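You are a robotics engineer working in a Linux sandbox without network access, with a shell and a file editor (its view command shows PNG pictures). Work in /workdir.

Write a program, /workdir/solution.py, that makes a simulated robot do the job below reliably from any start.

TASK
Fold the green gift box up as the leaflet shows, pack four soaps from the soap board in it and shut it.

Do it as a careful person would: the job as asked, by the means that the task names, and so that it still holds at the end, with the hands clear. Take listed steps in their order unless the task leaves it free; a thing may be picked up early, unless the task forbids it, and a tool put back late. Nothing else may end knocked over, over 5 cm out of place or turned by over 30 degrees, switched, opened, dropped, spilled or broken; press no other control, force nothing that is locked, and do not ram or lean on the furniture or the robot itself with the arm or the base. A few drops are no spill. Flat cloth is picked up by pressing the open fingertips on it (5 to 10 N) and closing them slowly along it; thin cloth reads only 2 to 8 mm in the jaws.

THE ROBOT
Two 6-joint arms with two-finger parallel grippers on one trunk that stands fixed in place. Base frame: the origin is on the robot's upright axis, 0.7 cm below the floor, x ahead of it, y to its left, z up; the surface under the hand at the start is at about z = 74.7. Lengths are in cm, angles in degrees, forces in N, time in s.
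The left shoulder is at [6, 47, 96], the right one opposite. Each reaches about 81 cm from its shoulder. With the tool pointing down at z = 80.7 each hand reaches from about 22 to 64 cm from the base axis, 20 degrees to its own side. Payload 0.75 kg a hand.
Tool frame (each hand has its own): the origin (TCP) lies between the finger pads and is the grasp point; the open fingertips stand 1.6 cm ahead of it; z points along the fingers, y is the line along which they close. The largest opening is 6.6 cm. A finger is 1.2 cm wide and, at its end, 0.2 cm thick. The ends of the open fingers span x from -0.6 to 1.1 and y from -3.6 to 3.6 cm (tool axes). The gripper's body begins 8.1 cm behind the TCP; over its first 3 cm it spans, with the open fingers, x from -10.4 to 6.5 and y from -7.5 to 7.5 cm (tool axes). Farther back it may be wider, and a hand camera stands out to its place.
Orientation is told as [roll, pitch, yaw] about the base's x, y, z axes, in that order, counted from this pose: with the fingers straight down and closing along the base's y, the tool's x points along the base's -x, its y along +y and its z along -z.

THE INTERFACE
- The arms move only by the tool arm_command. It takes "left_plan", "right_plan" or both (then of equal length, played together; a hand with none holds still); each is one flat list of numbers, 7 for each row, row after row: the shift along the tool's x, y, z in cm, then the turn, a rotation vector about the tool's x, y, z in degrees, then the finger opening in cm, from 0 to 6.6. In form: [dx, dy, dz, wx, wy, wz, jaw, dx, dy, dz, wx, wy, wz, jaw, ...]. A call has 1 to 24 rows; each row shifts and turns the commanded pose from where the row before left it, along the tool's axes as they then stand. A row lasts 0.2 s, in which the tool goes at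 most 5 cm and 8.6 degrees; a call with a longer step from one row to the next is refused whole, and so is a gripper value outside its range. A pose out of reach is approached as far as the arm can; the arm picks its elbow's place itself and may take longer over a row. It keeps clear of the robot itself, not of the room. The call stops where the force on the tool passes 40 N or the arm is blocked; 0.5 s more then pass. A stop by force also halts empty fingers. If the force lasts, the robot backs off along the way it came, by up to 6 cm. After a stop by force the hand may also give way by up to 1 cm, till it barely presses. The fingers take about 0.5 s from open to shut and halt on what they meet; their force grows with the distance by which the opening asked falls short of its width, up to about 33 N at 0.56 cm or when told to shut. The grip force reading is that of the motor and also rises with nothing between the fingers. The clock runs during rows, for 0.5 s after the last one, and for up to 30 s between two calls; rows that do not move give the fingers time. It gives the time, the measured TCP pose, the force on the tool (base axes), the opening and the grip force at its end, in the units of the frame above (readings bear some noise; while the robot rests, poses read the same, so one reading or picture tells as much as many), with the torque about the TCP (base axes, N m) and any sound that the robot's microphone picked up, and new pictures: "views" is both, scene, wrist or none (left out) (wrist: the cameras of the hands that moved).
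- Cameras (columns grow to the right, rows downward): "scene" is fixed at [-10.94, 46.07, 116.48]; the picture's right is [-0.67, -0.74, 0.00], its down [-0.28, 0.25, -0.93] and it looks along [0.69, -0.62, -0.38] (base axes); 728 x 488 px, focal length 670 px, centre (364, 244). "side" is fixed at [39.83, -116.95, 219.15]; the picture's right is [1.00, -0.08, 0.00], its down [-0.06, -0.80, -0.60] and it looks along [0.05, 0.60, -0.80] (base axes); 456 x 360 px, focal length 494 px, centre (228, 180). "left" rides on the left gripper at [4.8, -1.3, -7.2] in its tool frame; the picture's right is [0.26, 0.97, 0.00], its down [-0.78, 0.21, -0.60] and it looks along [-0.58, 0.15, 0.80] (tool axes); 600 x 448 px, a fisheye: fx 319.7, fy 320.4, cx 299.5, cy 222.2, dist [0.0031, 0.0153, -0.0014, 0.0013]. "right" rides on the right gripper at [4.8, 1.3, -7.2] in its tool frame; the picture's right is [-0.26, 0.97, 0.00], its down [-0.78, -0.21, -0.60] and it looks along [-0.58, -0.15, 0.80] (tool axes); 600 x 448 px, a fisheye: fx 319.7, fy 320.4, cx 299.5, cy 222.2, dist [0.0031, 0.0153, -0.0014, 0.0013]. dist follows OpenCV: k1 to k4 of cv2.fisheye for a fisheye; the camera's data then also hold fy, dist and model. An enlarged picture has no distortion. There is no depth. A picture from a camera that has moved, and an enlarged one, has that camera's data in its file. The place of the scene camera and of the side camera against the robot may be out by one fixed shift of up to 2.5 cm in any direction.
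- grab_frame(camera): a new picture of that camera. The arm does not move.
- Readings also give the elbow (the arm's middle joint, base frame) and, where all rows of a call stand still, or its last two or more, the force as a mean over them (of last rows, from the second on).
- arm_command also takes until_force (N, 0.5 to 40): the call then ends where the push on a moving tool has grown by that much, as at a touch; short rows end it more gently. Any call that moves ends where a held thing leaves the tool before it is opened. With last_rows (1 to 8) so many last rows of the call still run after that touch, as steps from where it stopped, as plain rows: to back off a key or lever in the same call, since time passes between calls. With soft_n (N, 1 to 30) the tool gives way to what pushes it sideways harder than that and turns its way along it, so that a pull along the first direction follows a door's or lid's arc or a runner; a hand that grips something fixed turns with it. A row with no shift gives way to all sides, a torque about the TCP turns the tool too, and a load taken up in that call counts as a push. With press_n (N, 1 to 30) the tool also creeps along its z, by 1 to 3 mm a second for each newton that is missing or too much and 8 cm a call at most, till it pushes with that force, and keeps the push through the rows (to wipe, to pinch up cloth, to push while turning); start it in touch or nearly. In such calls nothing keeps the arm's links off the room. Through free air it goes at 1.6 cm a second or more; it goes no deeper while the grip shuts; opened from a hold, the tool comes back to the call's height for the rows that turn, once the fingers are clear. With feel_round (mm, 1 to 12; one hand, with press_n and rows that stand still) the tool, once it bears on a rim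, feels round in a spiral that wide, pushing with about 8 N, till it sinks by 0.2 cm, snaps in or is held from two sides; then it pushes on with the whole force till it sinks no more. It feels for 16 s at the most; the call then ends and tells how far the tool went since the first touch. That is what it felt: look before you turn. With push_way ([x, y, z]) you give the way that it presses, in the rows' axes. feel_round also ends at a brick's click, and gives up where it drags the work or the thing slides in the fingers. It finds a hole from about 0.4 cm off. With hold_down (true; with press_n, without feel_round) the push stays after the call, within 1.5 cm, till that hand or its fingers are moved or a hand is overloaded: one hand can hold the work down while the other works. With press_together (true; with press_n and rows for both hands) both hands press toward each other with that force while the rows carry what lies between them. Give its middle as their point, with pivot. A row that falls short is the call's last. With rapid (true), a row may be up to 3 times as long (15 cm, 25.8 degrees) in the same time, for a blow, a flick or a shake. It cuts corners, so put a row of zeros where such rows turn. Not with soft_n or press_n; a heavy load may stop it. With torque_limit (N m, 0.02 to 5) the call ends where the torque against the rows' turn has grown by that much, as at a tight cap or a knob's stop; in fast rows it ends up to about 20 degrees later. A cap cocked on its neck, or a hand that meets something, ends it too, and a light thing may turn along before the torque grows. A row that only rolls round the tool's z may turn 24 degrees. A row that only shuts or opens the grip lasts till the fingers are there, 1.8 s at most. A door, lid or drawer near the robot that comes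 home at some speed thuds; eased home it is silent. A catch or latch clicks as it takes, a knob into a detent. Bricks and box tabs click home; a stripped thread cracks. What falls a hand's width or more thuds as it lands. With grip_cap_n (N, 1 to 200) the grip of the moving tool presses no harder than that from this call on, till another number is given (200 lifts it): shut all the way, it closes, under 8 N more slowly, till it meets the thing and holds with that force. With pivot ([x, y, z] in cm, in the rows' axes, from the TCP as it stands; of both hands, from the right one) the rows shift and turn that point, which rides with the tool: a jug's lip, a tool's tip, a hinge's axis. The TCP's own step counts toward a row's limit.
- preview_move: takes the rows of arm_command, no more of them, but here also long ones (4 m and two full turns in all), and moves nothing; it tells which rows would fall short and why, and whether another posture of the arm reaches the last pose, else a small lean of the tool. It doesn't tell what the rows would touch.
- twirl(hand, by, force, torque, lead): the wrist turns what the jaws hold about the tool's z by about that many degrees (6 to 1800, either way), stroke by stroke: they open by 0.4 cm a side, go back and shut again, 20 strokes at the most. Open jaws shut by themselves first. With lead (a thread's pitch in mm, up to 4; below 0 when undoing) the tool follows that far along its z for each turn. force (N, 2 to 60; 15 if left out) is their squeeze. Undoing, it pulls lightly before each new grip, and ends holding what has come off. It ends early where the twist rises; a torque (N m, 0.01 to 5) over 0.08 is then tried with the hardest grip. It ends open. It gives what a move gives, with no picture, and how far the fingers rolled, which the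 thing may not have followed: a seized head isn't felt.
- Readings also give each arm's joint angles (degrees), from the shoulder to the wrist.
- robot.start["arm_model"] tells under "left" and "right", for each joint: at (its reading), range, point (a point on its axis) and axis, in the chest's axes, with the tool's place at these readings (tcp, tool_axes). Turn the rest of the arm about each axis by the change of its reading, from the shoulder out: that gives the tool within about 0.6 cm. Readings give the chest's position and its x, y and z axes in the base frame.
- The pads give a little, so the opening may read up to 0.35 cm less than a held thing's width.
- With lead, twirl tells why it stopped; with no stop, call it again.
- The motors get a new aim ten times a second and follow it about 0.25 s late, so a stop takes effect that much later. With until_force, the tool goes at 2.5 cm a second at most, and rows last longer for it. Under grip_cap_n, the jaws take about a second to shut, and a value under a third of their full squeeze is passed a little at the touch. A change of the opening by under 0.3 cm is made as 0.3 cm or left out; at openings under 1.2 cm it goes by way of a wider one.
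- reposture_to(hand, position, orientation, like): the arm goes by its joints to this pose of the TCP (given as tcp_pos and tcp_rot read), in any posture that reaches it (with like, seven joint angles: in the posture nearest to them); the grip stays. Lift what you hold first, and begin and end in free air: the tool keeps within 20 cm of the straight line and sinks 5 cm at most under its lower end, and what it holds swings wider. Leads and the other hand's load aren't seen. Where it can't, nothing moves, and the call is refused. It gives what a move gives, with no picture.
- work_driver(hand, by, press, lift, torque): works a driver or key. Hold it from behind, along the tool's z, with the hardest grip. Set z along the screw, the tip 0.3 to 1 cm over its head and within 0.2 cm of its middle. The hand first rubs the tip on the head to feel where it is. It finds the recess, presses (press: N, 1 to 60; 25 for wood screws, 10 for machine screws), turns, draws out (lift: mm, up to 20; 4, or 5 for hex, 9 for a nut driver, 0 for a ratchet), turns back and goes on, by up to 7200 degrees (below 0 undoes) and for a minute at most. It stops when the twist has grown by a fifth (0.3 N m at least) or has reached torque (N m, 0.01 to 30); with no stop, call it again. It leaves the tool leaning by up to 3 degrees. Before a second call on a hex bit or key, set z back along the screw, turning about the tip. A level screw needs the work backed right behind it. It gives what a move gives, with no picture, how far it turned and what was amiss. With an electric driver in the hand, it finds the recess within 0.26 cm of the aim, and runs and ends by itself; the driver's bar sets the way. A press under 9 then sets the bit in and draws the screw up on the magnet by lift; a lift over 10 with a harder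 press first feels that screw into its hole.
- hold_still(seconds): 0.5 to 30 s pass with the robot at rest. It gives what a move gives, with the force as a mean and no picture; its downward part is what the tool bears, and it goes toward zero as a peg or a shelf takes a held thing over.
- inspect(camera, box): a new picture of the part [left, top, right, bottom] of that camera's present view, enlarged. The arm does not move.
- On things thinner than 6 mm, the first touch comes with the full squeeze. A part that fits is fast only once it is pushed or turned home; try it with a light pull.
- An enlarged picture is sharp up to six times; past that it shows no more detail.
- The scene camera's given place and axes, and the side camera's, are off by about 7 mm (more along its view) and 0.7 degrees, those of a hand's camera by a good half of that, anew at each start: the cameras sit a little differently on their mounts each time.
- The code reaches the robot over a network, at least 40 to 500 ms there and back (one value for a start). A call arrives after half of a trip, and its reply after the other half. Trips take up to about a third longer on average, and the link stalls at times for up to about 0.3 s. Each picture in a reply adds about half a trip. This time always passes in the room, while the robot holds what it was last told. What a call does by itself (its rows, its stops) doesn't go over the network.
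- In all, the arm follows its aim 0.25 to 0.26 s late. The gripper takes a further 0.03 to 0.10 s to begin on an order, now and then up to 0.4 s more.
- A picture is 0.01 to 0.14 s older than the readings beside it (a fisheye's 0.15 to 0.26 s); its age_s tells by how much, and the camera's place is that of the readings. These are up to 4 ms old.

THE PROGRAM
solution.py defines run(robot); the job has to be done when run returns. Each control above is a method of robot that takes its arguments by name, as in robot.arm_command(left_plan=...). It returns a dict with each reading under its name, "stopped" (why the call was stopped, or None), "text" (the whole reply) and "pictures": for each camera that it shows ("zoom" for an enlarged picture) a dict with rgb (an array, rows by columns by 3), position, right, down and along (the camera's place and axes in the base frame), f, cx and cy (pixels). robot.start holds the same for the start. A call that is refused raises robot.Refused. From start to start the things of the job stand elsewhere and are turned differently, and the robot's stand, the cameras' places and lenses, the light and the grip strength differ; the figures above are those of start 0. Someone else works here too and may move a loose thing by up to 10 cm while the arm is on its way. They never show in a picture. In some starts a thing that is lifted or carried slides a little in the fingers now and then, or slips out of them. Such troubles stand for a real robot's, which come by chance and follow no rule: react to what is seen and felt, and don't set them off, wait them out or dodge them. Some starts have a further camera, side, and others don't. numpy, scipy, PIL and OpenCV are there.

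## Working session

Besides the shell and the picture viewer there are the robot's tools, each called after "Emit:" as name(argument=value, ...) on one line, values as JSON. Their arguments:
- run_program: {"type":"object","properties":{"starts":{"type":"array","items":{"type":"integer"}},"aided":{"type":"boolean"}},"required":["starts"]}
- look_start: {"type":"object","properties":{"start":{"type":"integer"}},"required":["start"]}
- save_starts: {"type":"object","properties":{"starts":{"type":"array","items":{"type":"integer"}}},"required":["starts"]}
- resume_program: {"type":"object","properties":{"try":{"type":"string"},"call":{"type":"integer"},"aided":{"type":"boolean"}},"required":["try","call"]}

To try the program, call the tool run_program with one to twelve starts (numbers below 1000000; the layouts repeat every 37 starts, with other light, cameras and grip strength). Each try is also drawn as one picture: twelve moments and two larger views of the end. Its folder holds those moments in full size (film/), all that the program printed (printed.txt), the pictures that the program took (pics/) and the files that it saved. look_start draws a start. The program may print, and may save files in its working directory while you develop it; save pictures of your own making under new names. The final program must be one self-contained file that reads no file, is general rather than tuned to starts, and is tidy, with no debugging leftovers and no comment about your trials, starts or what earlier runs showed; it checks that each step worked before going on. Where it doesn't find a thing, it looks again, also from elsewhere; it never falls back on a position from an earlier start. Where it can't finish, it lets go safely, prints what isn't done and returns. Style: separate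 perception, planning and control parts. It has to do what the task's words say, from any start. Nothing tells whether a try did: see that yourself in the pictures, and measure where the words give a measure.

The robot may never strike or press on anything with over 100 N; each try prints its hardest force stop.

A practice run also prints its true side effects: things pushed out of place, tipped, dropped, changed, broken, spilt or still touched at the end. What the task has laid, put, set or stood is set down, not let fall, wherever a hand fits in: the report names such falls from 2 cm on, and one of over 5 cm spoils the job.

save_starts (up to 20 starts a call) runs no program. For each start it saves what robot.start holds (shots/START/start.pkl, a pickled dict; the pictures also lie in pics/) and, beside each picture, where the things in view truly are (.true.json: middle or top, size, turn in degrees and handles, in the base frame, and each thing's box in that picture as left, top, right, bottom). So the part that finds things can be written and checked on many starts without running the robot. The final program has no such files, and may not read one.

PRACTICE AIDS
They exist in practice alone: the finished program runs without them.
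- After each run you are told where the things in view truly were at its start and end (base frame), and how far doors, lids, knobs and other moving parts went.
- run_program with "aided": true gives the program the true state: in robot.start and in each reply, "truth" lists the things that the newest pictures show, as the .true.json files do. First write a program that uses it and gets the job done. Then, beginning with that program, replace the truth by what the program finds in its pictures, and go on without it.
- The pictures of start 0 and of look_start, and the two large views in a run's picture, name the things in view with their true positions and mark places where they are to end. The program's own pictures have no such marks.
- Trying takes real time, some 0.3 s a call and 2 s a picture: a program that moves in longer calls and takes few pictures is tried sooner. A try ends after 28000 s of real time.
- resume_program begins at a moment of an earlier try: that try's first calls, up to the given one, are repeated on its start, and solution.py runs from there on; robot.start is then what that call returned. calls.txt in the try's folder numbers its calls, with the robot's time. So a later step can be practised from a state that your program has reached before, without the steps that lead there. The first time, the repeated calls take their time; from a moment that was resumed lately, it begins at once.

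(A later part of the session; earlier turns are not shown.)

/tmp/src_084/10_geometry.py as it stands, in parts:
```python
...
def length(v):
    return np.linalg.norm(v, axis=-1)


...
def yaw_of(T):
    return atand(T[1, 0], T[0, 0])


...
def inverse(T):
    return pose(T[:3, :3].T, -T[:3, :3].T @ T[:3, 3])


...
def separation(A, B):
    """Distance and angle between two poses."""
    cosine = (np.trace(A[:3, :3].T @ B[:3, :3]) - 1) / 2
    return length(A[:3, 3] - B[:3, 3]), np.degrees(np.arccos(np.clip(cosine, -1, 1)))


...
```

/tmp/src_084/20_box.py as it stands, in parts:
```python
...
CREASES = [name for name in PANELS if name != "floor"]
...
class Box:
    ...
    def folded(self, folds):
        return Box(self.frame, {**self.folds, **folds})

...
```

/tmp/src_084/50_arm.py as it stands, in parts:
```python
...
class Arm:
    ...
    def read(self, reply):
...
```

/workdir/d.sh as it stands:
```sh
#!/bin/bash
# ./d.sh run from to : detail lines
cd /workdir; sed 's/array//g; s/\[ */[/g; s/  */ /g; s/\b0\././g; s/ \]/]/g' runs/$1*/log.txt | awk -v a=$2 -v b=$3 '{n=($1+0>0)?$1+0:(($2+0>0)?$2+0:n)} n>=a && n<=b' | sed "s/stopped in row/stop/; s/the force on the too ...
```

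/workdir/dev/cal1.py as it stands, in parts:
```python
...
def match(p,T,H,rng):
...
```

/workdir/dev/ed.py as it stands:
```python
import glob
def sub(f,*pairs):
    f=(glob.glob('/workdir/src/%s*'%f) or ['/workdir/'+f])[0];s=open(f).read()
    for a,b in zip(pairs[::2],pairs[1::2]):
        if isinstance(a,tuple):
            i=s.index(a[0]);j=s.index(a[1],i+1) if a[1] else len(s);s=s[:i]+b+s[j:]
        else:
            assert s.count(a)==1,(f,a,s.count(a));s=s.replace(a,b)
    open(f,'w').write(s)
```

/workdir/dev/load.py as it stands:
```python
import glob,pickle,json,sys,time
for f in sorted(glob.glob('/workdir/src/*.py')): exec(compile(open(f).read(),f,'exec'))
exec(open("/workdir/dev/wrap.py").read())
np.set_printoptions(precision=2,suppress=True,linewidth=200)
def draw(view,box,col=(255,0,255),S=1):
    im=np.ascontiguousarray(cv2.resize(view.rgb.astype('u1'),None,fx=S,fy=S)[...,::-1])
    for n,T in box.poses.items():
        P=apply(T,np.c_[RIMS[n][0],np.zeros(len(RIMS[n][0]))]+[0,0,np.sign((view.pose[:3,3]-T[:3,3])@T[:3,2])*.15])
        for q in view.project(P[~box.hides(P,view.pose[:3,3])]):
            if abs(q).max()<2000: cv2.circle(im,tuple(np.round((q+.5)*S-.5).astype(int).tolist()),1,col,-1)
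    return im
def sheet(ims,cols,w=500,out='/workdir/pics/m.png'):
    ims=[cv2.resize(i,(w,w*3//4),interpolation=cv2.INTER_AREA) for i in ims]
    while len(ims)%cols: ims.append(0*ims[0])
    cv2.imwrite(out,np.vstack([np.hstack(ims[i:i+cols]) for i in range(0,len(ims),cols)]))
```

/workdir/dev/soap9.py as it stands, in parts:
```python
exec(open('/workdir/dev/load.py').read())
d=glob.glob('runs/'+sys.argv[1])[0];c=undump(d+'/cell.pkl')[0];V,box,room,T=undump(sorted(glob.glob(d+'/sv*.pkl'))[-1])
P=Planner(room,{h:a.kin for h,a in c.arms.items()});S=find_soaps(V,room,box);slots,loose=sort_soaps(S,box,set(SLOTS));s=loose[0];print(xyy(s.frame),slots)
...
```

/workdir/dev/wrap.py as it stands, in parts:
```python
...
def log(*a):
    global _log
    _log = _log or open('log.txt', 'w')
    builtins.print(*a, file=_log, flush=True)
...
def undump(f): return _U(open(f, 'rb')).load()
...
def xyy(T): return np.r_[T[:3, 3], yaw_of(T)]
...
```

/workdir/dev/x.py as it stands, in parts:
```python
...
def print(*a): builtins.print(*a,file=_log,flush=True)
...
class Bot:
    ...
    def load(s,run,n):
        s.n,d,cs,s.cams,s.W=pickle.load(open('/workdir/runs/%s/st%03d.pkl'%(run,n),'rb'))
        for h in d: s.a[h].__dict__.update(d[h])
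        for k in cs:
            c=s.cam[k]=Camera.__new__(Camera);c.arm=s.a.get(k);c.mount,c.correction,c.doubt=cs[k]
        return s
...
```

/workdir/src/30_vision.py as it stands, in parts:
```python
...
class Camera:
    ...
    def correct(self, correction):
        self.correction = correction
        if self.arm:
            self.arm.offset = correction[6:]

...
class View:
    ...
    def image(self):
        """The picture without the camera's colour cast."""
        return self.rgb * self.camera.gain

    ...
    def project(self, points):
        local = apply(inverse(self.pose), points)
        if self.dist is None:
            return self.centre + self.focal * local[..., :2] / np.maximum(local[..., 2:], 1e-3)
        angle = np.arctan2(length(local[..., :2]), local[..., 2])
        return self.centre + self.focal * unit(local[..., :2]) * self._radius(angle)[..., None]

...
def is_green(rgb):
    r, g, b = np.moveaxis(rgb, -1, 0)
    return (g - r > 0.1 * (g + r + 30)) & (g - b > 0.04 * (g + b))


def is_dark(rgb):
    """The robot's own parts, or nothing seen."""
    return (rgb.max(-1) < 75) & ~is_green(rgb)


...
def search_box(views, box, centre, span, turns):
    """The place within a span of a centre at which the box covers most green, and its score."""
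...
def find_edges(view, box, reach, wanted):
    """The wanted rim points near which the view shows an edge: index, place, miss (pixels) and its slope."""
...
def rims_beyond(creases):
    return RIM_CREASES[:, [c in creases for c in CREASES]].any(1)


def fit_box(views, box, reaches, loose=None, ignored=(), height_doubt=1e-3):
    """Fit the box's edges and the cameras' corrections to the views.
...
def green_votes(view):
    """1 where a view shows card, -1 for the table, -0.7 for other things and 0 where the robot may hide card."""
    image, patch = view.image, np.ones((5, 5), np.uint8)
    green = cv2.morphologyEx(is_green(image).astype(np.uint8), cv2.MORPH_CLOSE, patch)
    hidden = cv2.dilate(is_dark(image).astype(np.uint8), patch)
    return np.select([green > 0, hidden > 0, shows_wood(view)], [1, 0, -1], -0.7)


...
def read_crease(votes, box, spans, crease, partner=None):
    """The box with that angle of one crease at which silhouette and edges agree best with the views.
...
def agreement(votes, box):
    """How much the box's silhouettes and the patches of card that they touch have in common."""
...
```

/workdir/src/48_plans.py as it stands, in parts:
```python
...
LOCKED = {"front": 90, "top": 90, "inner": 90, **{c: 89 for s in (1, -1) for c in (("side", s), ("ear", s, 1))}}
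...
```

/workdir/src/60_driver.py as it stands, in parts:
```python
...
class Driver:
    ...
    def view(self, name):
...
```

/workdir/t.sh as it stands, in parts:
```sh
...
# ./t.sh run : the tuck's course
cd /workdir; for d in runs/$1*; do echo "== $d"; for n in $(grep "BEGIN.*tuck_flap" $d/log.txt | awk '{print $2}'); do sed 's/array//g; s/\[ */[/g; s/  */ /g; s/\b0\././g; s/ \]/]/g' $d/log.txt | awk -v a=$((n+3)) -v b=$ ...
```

View /workdir/pics/m.png

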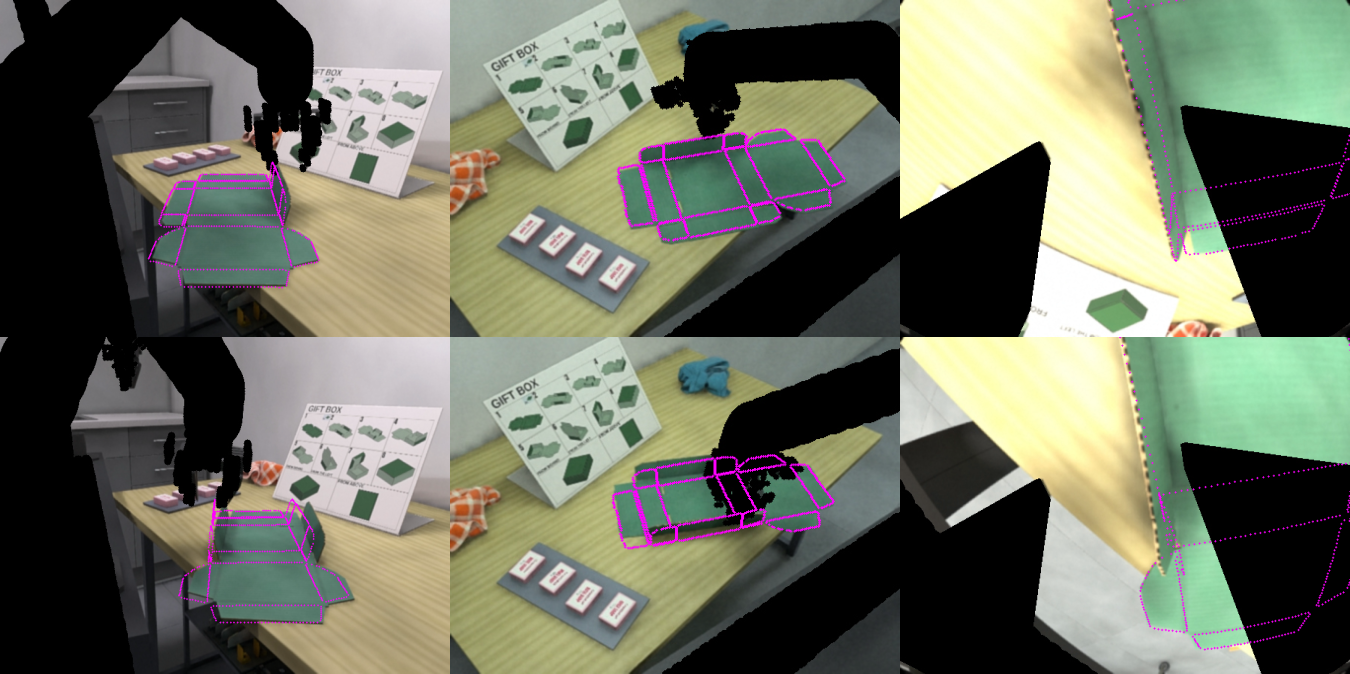

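```bash
cd /workdir && grep -v '^$' src/30_vision.py | sed -n 4,98p
```

```text
class Camera:
    """A camera's mount, with the corrections that calibration has found.
    The first six corrections shift and turn the camera on its mount; the last six are
    the offsets of the joint encoders of the arm that carries it.
    """
    def __init__(self, picture, arm=None):
        axes = np.array([picture[k] for k in ("right", "down", "along")]).T
        given = pose(Rotation.from_matrix(axes).as_matrix(), picture["position"])
        self.arm = arm
        self.mount = inverse(arm.reading) @ given if arm else given
        self.gain, self.wood = np.ones(3, np.float32), np.array([150, 135, 105])
        self.correction = self.usual = np.zeros(12)
        self.doubt = np.array([0.3] * 6 + [0.7, 0.5, 0.5, 2.5, 2.5, 2.5] if arm else [1.5] * 3 + [0.6] * 9)
    def on_mount(self):
        return self.mount @ pose(turn(self.correction[3:6]), self.correction[:3])
    def correct(self, correction):
        self.correction = correction
        if self.arm:
            self.arm.offset = correction[6:]
    def settle(self):
        """End the calibration. The joint offsets stay free to follow the arm's flex from look to look."""
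        self.usual = self.correction
        self.doubt = np.array([0.01] * 6 + [0.25] * 6 if self.arm else [0.04] * 12)
class View:
    """One picture, with the lens and the place from which it was taken."""
    def __init__(self, camera, picture):
        self.camera = camera
        self.joints = camera.arm.joints.copy() if camera.arm else None
        self.focal = np.array([picture["f"], picture.get("fy", picture["f"])])
        self.size = np.array(picture["rgb"].shape[1::-1])
        self.dist = picture["dist"] if picture.get("model") == "fisheye" else None
        self.centre = np.array([picture["cx"], picture["cy"]]) - (0.5 if self.dist is None else 0)
        self.rgb = cv2.GaussianBlur(np.asarray(picture["rgb"], np.float32), (0, 0), 0.8)
        self._pose = self._correction = None
    @property
    def pose(self):
        if self._correction is not self.camera.correction:
            arm = self.camera.arm
            carrier = arm.kin.forward(self.joints + arm.offset) if arm else np.eye(4)
            self._pose, self._correction = carrier @ self.camera.on_mount(), self.camera.correction
        return self._pose
    @property
    def image(self):
        """The picture without the camera's colour cast."""
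        return self.rgb * self.camera.gain
    def scale(self, point):
        """Pixels to a cm at a point."""
        return self.focal[0] / length(point - self.pose[:3, 3])
    def blot(self, centres, radius):
        """Black out balls that stand in the way."""
        centres = centres[apply(inverse(self.pose), centres)[:, 2] > radius]
        for centre, pixel in zip(centres, np.clip(self.project(centres), -9999, 9999)):
            cv2.circle(self.rgb, (int(pixel[0]), int(pixel[1])), int(radius * self.scale(centre)), (0, 0, 0), -1)
    def blot_finger(self, points):
        """Black out a convex body right before the lens."""
        pixels = np.clip(self.project(points), -9999, 9999).astype(np.int32)
        cv2.fillConvexPoly(self.rgb, cv2.convexHull(pixels), (0, 0, 0))
    def _radius(self, angle):
        return angle * np.polyval([*self.dist[::-1], 1], angle ** 2)
    def project(self, points):
        local = apply(inverse(self.pose), points)
        if self.dist is None:
            return self.centre + self.focal * local[..., :2] / np.maximum(local[..., 2:], 1e-3)
        angle = np.arctan2(length(local[..., :2]), local[..., 2])
        return self.centre + self.focal * unit(local[..., :2]) * self._radius(angle)[..., None]
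    def shows(self, pixels, margin=2):
        inside = ((pixels > margin) & (pixels < self.size - 1 - margin)).all(-1)
        return inside & (length((pixels - self.centre) / self.focal) < 1.08)
    def colours(self, pixels):
        flat = np.asarray(pixels, np.float32).reshape(-1, 2)
        grid = np.resize(flat, (len(flat) // 1024 + 1, 1024, 2))
        found = cv2.remap(self.rgb, grid, None, cv2.INTER_LINEAR).reshape(-1, 3)[:len(flat)]
        return found.reshape(*pixels.shape[:-1], 3) * self.camera.gain * self.shows(pixels)[..., None]
    def sensitivity(self, points, slopes):
        """How measures with these slopes at these points change with the camera's corrections."""
        T = self.pose
        columns = np.zeros((len(points), 12))
        columns[:, :3] = slopes @ T[:3, :3]
        columns[:, 3:6] = np.radians(np.cross(points - T[:3, 3], slopes)) @ T[:3, :3]
        if self.camera.arm:
            kin, q = self.camera.arm.kin, self.joints + self.camera.arm.offset
            levers = np.radians(np.cross(points - kin.forward(q)[:3, 3], slopes))
            columns[:, 6:] = np.c_[slopes, levers] @ kin.jacobian(q)
        return -columns
def is_green(rgb):
    r, g, b = np.moveaxis(rgb, -1, 0)
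    return (g - r > 0.1 * (g + r + 30)) & (g - b > 0.04 * (g + b))
def is_dark(rgb):
    """The robot's own parts, or nothing seen."""
    return (rgb.max(-1) < 75) & ~is_green(rgb)
# ======================================================================================
# Perception: the box
# ======================================================================================
def best_match(votes, margin, points, layers, turns):
    """Where, in cells from the margin, and at which turn points gather most votes, each in its layer; and the mean vote."""
```

```bash
cd /workdir && cat > dev/mask.py <<'E'
exec(open('/workdir/dev/load.py').read())
# python3 dev/mask.py RUN N.. : green mask with the edge points found
d=glob.glob('/workdir/runs/%s*'%sys.argv[1])[0];ims=[]
for n in sys.argv[2:]:
    V,before,box,F,folds=undump(d+'/look%04d.pkl'%int(n))
    for v in V:
        im=np.zeros((*v.image.shape[:2],3),'u1')+90;im[is_green(v.image)]=0,160,0;im[is_dark(v.image)]=0
        i,P,m,s=find_edges(v,box,3,~rims_beyond([]))
        for q in v.project(P): cv2.circle(im,tuple(q.round().astype(int).tolist()),2,(255,0,255),-1)
        ims.append(im);print(n,len(P),v.camera.correction.round(1),v.camera.usual.round(1))
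sheet(ims,3,400)
E
M=$(grep "^LOOK.*s-=96(76)" runs/090_start38/log.txt | head -1 | awk '{print $2}'); python3 dev/mask.py 090_start38 $M; grep "^LOOK" runs/090_start38/log.txt | awk '$2>250 && $2<345' | cut -c1-90
```

```text
274 21 [-1.7  1.7 -0.4  0.1 -0.2  0.3  0.   0.   0.   0.   0.   0. ] [-1.7  1.7 -0.4  0.1 -0.2  0.3  0.   0.   0.   0.   0.   0. ]
274 61 [ 1.   0.5 -0.6 -0.   0.8  0.2  0.   0.   0.   0.   0.   0. ] [ 1.   0.5 -0.6 -0.   0.8  0.2  0.   0.   0.   0.   0.   0. ]
274 22 [ 0.5 -0.1 -0.7 -0.5 -0.1 -0.1  0.9 -0.1  0.5 -4.3  1.4 -1.1] [ 0.5 -0.1 -0.7 -0.5 -0.1 -0.1  0.9 -0.1  0.4 -4.3  1.4 -1.1]
LOOK 259 [ 47.  -16.5 -20.7] [-0.   0.   0.2] s-=73(72) e--=-0(-0) e-+=12(-0) 4s
LOOK 263 [ 47.  -16.5 -20.8] [-0.1  0.   0.2] 0s
LOOK 274 [ 49.  -17.4 -20.7] [-1.8  0.9  4.6] s-=96(76) e--=7(-1) e-+=1(-1) 5s
LOOK 279 [ 50.6 -18.2 -25.2] [-0.2  0.1  0.1] e--=6(-1) 1s
LOOK 284 [ 50.7 -18.2 -25.2] [-0.1  0.1  0.1] e--=6(-1) 0s
LOOK 293 [ 38.9 -20.1 -24.9] [ 0.  -0.   0.2] e--=6(-1) 0s
LOOK 298 [ 38.9 -20.1 -24.9] [0.  0.  0.2] e--=6(-1) 0s
LOOK 304 [ 38.9 -20.1 -24.9] [ 0.1 -0.   0.3] e--=6(-1) 0s
LOOK 317 [ 39.3 -20.  -23. ] [0.  0.1 0.3] e++=84(82) 2s
LOOK 322 [ 39.3 -20.1 -23.1] [0.  0.  0.3] 0s
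LOOK 330 [ 39.4 -14.3   5.8] [ 0.  -0.   0.1] 0s
LOOK 335 [ 39.5 -14.2   5.8] [0.  0.  0.1] 0s
LOOK 342 [ 39.5 -14.3   5.8] [ 0.  -0.   0.1] 0s
```

View /workdir/pics/m.png

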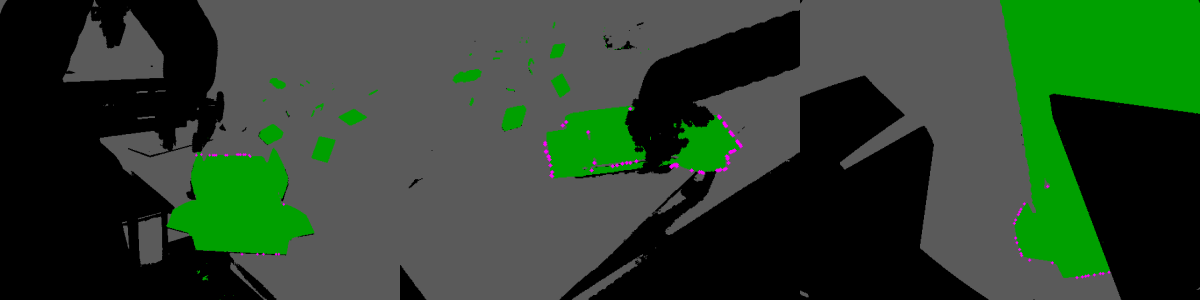

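```bash
cd /workdir && cat > /tmp/e.py <<'E'
import sys; sys.path.insert(0,'dev')
from ed import sub
sub('30',('def track_box','def find_blank'),'''def refine_box(votes, guess, leading, changed, fast):
    """Fit a guess to the views, its place first to the leading ones: its edge points, its agreement, the box and the corrections."""
    loose = {c: 2.5 for c in CREASES if c in changed or (guess.folds[c] > 4 and c not in ("top", *fast))}
    singles = [(crease,) for crease in changed]
    pairs = [pair for pair in (("back", "lid"), ("front", "inner")) if set(pair) <= set(changed)]
    for _ in range(3):
        before = guess.frame
        guess, _ = fit_box(leading, guess, (30, 18, 10, 6), ignored=changed)
        for creases in singles + (pairs + singles) * (len(singles) > 1):
            guess = read_crease(votes, guess, changed, *creases)
        guess, support = fit_box(list(votes), guess, (8, 5, 3, 3), loose)
        if separation(before, guess.frame)[0] < 0.3:
            break
    found = Sighting(support, agreement(votes, guess), guess, {view.camera: view.camera.correction for view in votes})
    for camera in found.corrections:
        camera.correct(camera.usual)
    return found


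def track_box(views, box, changed, fast):
    """Find the box again, or None. changed gives the range of each crease whose angle is open; the fast ones are known."""
    votes = {view: green_votes(view) for view in views}
    fixed = [view for view in views if not view.camera.arm]
    found = [refine_box(votes, box, leading, changed, fast) for leading in (views, fixed)]
    if min(one.agreement for one in found) < 0.96 or separation(found[0].box.frame, found[1].box.frame)[0] > 0.5:
        halfway = box.folded({crease: np.mean(span) for crease, span in changed.items()})
        guesses = [search_box(views, guess, box.frame[:3, 3], 16, yaw_of(box.frame) + np.arange(-100, 101, 4))[0]
                   for guess in (box, halfway)] + [halfway]
        found += [refine_box(votes, guess, views, changed, fast) for guess in guesses[:3 if changed else 1]]
    best = max(found, key=lambda one: one.support * max(0, one.agreement - 0.85))
    if best.support < 25 or best.agreement < 0.9:
        return None
    for camera, correction in best.corrections.items():
        camera.correct(correction)
    return best.box


''','def refine_box','''Sighting = namedtuple("Sighting", "support agreement box corrections")


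def refine_box''','its place first to the leading ones: its edge points, its agreement, the box and the corrections."""','and its place first of all to the leading ones."""')
E
python3 /tmp/e.py; cat > dev/relook.py <<'E'
exec(open('/workdir/dev/load.py').read())
# python3 dev/relook.py GLOB [every] : track_box again on the stored looks that were off, and on every so many others
every=int(sys.argv[2]) if len(sys.argv)>2 else 10**6
for d in sorted(glob.glob('/workdir/runs/'+sys.argv[1])):
    c,F0,_=undump(d+'/cell.pkl');W=c.box.frame@inverse(F0);o=[];k=T=0
    for i,l in enumerate(x for x in open(d+'/log.txt') if re.match(r'LOOK \d.*\] \[',x)):
        n=int(l.split()[1]);e=np.array(re.search(r'\] \[(.*?)\]',l)[1].split(),float)
        if length(e[:2])<.6 and abs(e[2])<1.5 and i%every: continue
        V,(b,un),box,F,folds=undump(d+'/look%04d.pkl'%n); t=time.time()
        for v in V: v.camera.correct(v.camera.usual)
        r=track_box(V,b,un,tuple(LOCKED) if b.folds['front']==90==b.folds['top'] and 'front' not in un else ());T+=time.time()-t;k+=1
        err=lambda x:(9,0) if x is None else (round(float(length((xyy(x.frame)-xyy(W@F))[:2])),1),max([0]+[round(abs(x.folds[c]-folds.get(c,x.folds[c]))) for c in un]))
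        if max(err(r)[0],err(box)[0])>=.6 or err(r)[1]>err(box)[1]+4: o.append(f'{n}:{err(box)}>{err(r)}'.replace(' ',''))
    print(d[-2:],k,'%.0fs'%T,*o,flush=True)
E
(timeout 570 python3 dev/relook.py '090_start[35]*' 15 > /tmp/o1 & timeout 570 python3 dev/relook.py '090_start[46]*' 25 > /tmp/o2; wait); cat /tmp/o1 /tmp/o2
```

```text
37 7 6s
38 15 25s 122:(0.9,16)>(1.1,21) 126:(0.9,0)>(0.9,0) 137:(0.6,3)>(0.7,4) 152:(0.7,8)>(0.7,7) 183:(1.0,11)>(1.2,12) 187:(1.0,0)>(1.0,0) 274:(2.0,20)>(0.3,8) 690:(0.9,0)>(0.8,0)
54 6 98s 643:(6.1,6)>(9,0)
57 8 4s
41 4 2s
42 4 1s
43 5 7s
44 5 3s
46 5 3s
49 4 1s
63 5 14s
64 4 1s
```

```bash
cd /workdir && ./d.sh 090_start38 172 199 170 | sed 's/ e[-+][-+]=[-0-9()]*//g; s/ gap [^ ]* [^ ]* [^ ]*//' | cut -c1-120; python3 dev/mask.py 090_start38 183 122 | cut -c1-80
```

```text
 172 r at [11.6 -3. 1.] e [.1 . .1] F [2 2 2] 
 173 r at [11.5 -3.1 .2] e [. -.1 .2] F [1 0 18] 
 174 r at [11. -3. .2] e [-.1 -. .2] F [0 -2 15] s+=40 B=[44.8 -15.6 -20.8]
 175 r at [9.5 -2.9 1.6] e [-.3 .1 .] F [4 5 10] s+=102
 176 r at [8.9 -3.2 .7] e [.4 -.2 .3] F [3 -1 10] s+=125 B=[44.4 -15.5 -20.9]
 178 r at [10.7 -2.9 2.8] e [.1 .1 .4] F [-2 -2 4] s+=73 B=[44.2 -15.2 -20.9]
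 179 r at [11.6 -3.2 .8] e [.1 -.2 .2] F [-5 -7 6] B=[44. -15.2 -20.7]
 180 r at [11.5 -3.2 7.9] e [. -.2 -.5] F [0 0 -4] 
LOOK 183 [44.6 -16.2 -21.8] [.9 -.4 -.] s+=84(73) 1s
PREPARE 183
BEGIN 183 right lift {'name': ('side', -1), 'top': 172, 'flip': 1, 'lean': 0, 'along': 0}
 184 r at [-12.4 -.2 7.9] e [-. -.2 -.] F [3 9 -3] 
LOOK 187 [44.7 -16.2 -21.8] [.9 -.3 -.] 0s
 188 r at [-12.4 .2 1.1] e [. .2 .2] F [1 2 2] 
 189 r at [-12.4 .1 .5] e [-. .1 .5] F [3 6 20] 
 190 r at [-12.9 .1 .4] e [-.8 .1 .4] F [-4 5 23] B=[44. -15.2 -21.]
 191 r at [-11.6 -.3 2.] e [-.4 -.2 -.1] F [-12 -8 21] B=[44.5 -15.7 -20.4]
 192 r at [-11.8 -.2 2.5] e [-.5 -.2 .2] F [-7 -9 20] B=[44.6 -15.7 -20.4]
 193 r at [-11.8 -.1 2.7] e [-.3 -.1 .3] F [-3 -4 7] B=[44.9 -15.6 -20.4]
 194 r at [-12.6 .1 .9] e [-.2 .1 .3] F [0 3 7] B=[45.1 -15.6 -20.5]
 195 r at [-12.4 -.3 8.2] e [. -.3 -.2] F [0 -1 -4] B=[45.1 -15.6 -20.6]
LOOK 198 [44.7 -16.2 -21.3] [-.1 . .2] s-=1(0) 1s
PREPARE 198
BEGIN 198 right lift {'name': ('side', -1), 'top': 172, 'flip': 1, 'lean': 0, 'along': 0}
 199 r at [-12.4 -. 7.9] e [-. -. -.1] F [2 9 -3] 
183 45 [-1.7  1.7 -0.4  0.1 -0.2  0.3  0.   0.   0.   0.   0.   0. ] [-1.7  1.7 
183 120 [ 1.   0.5 -0.6 -0.   0.7  0.2  0.   0.   0.   0.   0.   0. ] [ 1.   0.5
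183 21 [ 0.5 -0.1 -0.7 -0.5 -0.1 -0.1  0.8 -0.1  0.5 -4.3  1.4 -1. ] [ 0.5 -0.1 
122 115 [-1.7  1.7 -0.4  0.1 -0.2  0.3  0.   0.   0.   0.   0.   0. ] [-1.7  1.7
122 120 [ 1.   0.5 -0.6 -0.   0.7  0.2  0.   0.   0.   0.   0.   0. ] [ 1.   0.5
122 3 [ 0.5 -0.1 -0.7 -0.5 -0.1 -0.1  0.9 -0.1  0.4 -4.3  1.4 -1. ] [ 0.5 -0.1 -
```

View /workdir/pics/m.png

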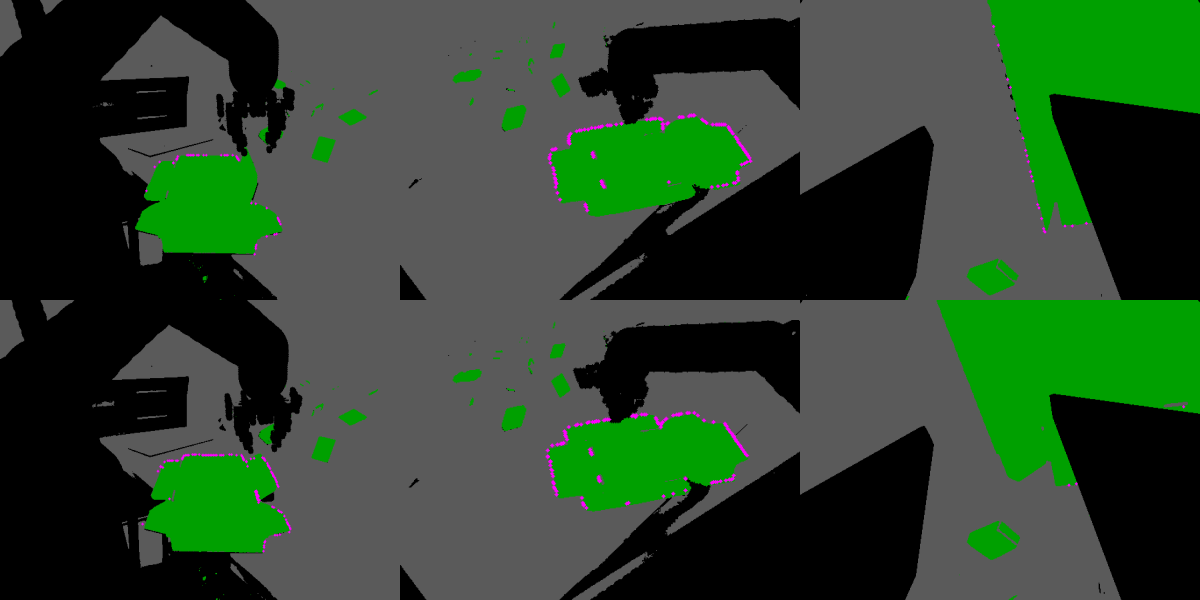

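```bash
cd /workdir && ls && wc -l src/* && cat b.sh j.sh s.sh g.sh e.sh f.sh h.sh d.sh && ls runs | tail -30 && df -h /workdir | tail -1
```

```text
__pycache__
a.sh
b.sh
d.sh
dev
e.sh
f.sh
g.sh
geo0.py
h.sh
j.sh
l.sh
m.sh
mk.sh
mont.py
old
pics
r.sh
rect0.py
runs
s.sh
shots
solution.py
src
start0
summ.py
t.sh
top0.py
z.sh
   185 src/10_geometry.py
   129 src/20_box.py
   357 src/30_vision.py
    84 src/35_table.py
   103 src/37_soaps.py
   136 src/40_room.py
   274 src/45_strokes.py
   254 src/47_planner.py
   105 src/48_plans.py
   107 src/50_arm.py
   125 src/60_driver.py
   210 src/65_cell.py
   281 src/70_job.py
  2350 total
#!/bin/bash
# ./b.sh dev/t_x.py : dev build;  ./b.sh : final build
cd /workdir; if [ $# -gt 0 ]; then cat src/*.py dev/wrap.py "$@" > solution.py; else cat src/*.py > solution.py; fi; python3 -m py_compile solution.py && python3 -c "import solution"
#!/bin/bash
# ./j.sh LAST [run call]
cd /workdir; if [ -n "$2" ]; then R="('$2',$3)"; else R=None; fi; echo "LAST,RESUME,KEEP=$1,$R,1" > /tmp/cfg.py; ./b.sh dev/t_job.py /tmp/cfg.py $4
#!/bin/bash
# ./s.sh run : one compact line of events a start
cd /workdir; python3 - $1 <<'P'
import glob,re,sys,itertools
for d in sorted(glob.glob('runs/%s*'%sys.argv[1]),key=lambda d:int(d.split('start')[1])):
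    o=[];L=open(d+'/log.txt').read().split('\n')
    for i,l in enumerate(L):
        w=l.split()
        if l.startswith('STEP'): o.append(f'|{w[1]}@{w[2]}')
        elif l.startswith('RECOVER'): o.append(f'R{w[1]}:'+''.join(x[0] for x in l.split(': ')[-1].split()[1:]))
        elif l.startswith('SLIDE'): o.append('~')
        elif l.startswith('FAILED'): o.append(f'FAILED{w[1]} '+[x for x in L[i:] if re.match(r'[\w<>.]+(Error|Up|Upset|Refused|Failed|Moved)',x)][0].split('.')[-1][:70])
        elif l.startswith('END'): o.append('END'+w[1]+' '+' '.join(L[i-1].split(']')[-1].split()[:-1]))
        elif '!!' in l and 'thud' in l: o.append('thud'+w[0])
    print(d.split('start')[1]+':',' '.join(o).replace(' ~','~').replace(' |','|'))
P
#!/bin/bash
# ./g.sh run : sides and ears at the start of steps 3, 7, 8 and at each roll's end
cd /workdir; python3 - "$@" <<'P'
import glob,re,sys
for d in [d for a in sys.argv[1:] for d in sorted(glob.glob('runs/%s*'%a),key=lambda d:int(d.split('start')[1]))]:
    A={};o='';k=9
    for l in open(d+'/log.txt'):
        if re.match(r' +\d+ \w at',l):
            A.update(re.findall(r' ([a-z+-]+)=(-?\d+)',l))
            if ' l at' in l:
                k+=1
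                if k in(3,4): o+=f" {'RO'[k-3]} {A.get('s-')}/{A.get('s+')} fr{A.get('fr')} in{A.get('in')} ez"+re.search(r' e \[(.*?)\]',l)[1].split()[2]
        if re.match(r'STEP [378] ',l): o+=f" |{l[5]} {A.get('s-')}/{A.get('s+')}"
        if 'BEGIN' in l and 'roll_front' in l and o.count('R')<2: k=0
    print(d[-2:],o)
P
#!/bin/bash
# ./e.sh run : sides and ears during the ear steps
cd /workdir; python3 - $1 <<'P'
import glob,re,sys,collections
for d in sorted(glob.glob('runs/%s*'%sys.argv[1]),key=lambda d:int(d.split('start')[1])):
    o='';s=collections.defaultdict(int);cur=None;last=None;step=3
    for l in open(d+'/log.txt'):
        det=re.match(r'  \d+ [lr] at',l)
        if det: s.update({k:int(v) for k,v in re.findall(r' ([a-z+-]+)=(-?\d+)',l)})
        if l.startswith('STEP'):
            step=int(l.split()[1]);cur=None
            if step in(3,7,8): o+=f" [{s['s+']},{s['s-']}]"
        if l.startswith('BEGIN') and 3<=step<8:
            cur=None
            if 'swing_ear' in l:
                c=eval(l[l.index('{'):]);n=c['name'];cur='+-'[n[1]<0],'+-'[n[2]<0];o+=f"\n  e{cur[0]}{cur[1]}{l.split()[2][0]}{c['lean']}@{l.split()[1]}:";last=None
            if 'drag_wall' in l: o+=' drag'
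        if cur and det:
            t=f"{s['s'+cur[0]]}/{s['e'+cur[0]+cur[1]]}"
            if t!=last: o+=' '+t;last=t
    if o: print(d.split('start')[1],o)
P
#!/bin/bash
# ./f.sh run [attempts]: course of the front lock
cd /workdir; python3 - $1 ${2:-9} <<'P'
import glob,re,sys,collections
for d in sorted(glob.glob('runs/%s*'%sys.argv[1]),key=lambda d:int(d.split('start')[1])):
    o='';on=0;s=collections.defaultdict(int);last=None;n=0;step=8;ex0=''
    for l in open(d+'/log.txt'):
        det=re.match(r'  \d+ [lr] at',l)
        if det: s.update({k:int(v) for k,v in re.findall(r' ([a-z+-]+)=(-?\d+)',l)})
        if l.startswith('STEP'): step=int(l.split()[1]);on=0
        if l.startswith('BEGIN') and step==8:
            if 'roll_' in l: n+=1;on=1;o+=f"\n @{l.split()[1]} u{'-' if '-6.5' in l else '+'} s{s['s+']},{s['s-']} e{s['e++']},{s['e-+']}"*(n<=int(sys.argv[2]))
            elif ' pin ' in l: on=0
            elif n<=int(sys.argv[2]): o+=' |'
        if n>int(sys.argv[2]): break
        if l.startswith(('RECOVER','PREPARE')): on=0
        if step==8 and '!!' in l: o+=' '+('click'*l.count('click') or ('left' if 'held' in l else 'STOP')+''.join(re.findall(r'\((.).*? hand',l)[:1]))
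        if on and det:
            t=f"{s['fr']}/{s['to']}/{s['in']}"+(f"t{s['tilt']}" if s['tilt']>1 else '');F=re.search(r'F \[(.*?)\]',l)[1].split()[2]
            ex=''.join(f"{k}{s[k]}" for k in ('s+','s-','e++','e-+') if abs(s[k]-90)>7)
            if t!=last and s['fr']>5: o+=f" {l.split()[1]}{F}:{t}{ex if ex!=ex0 else ''}";last=t;ex0=ex
    if o: print(d.split('start')[1],o)
P
#!/bin/bash
# ./h.sh run from to [width] [lines]: high-level lines only
cd /workdir; ./d.sh $1 $2 $3 400 | grep -v '^ [0-9]' | grep -v PREPARE | sed "s/'//g; s/[a-z]*: //g; s/, /,/g; s/ [0-9]*s$//" | awk '!(/^LOOK [0-9]/ && !/=/)' | cut -c1-${4:-110} | head -${5:-50}
#!/bin/bash
# ./d.sh run from to : detail lines
cd /workdir; sed 's/array//g; s/\[ */[/g; s/  */ /g; s/\b0\././g; s/ \]/]/g' runs/$1*/log.txt | awk -v a=$2 -v b=$3 '{n=($1+0>0)?$1+0:(($2+0>0)?$2+0:n)} n>=a && n<=b' | sed "s/stopped in row/stop/; s/the force on the tool passed its limit//; s/(the readings are.*//; s/; the commanded pose.*//" | cut -c1-${4:-170}
083_start20
084_start21
085_start21
086_start21
087_start15
087_start25
087_start27
087_start28
087_start29
087_start30
087_start31
087_start32
087_start33
087_start34
087_start35
087_start36
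088_start28
089_start28
090_start37
090_start38
090_start41
090_start42
090_start43
090_start44
090_start46
090_start49
090_start54
090_start57
090_start63
090_start64
/dev/vda        252G  7.4G   74G  10% /
```

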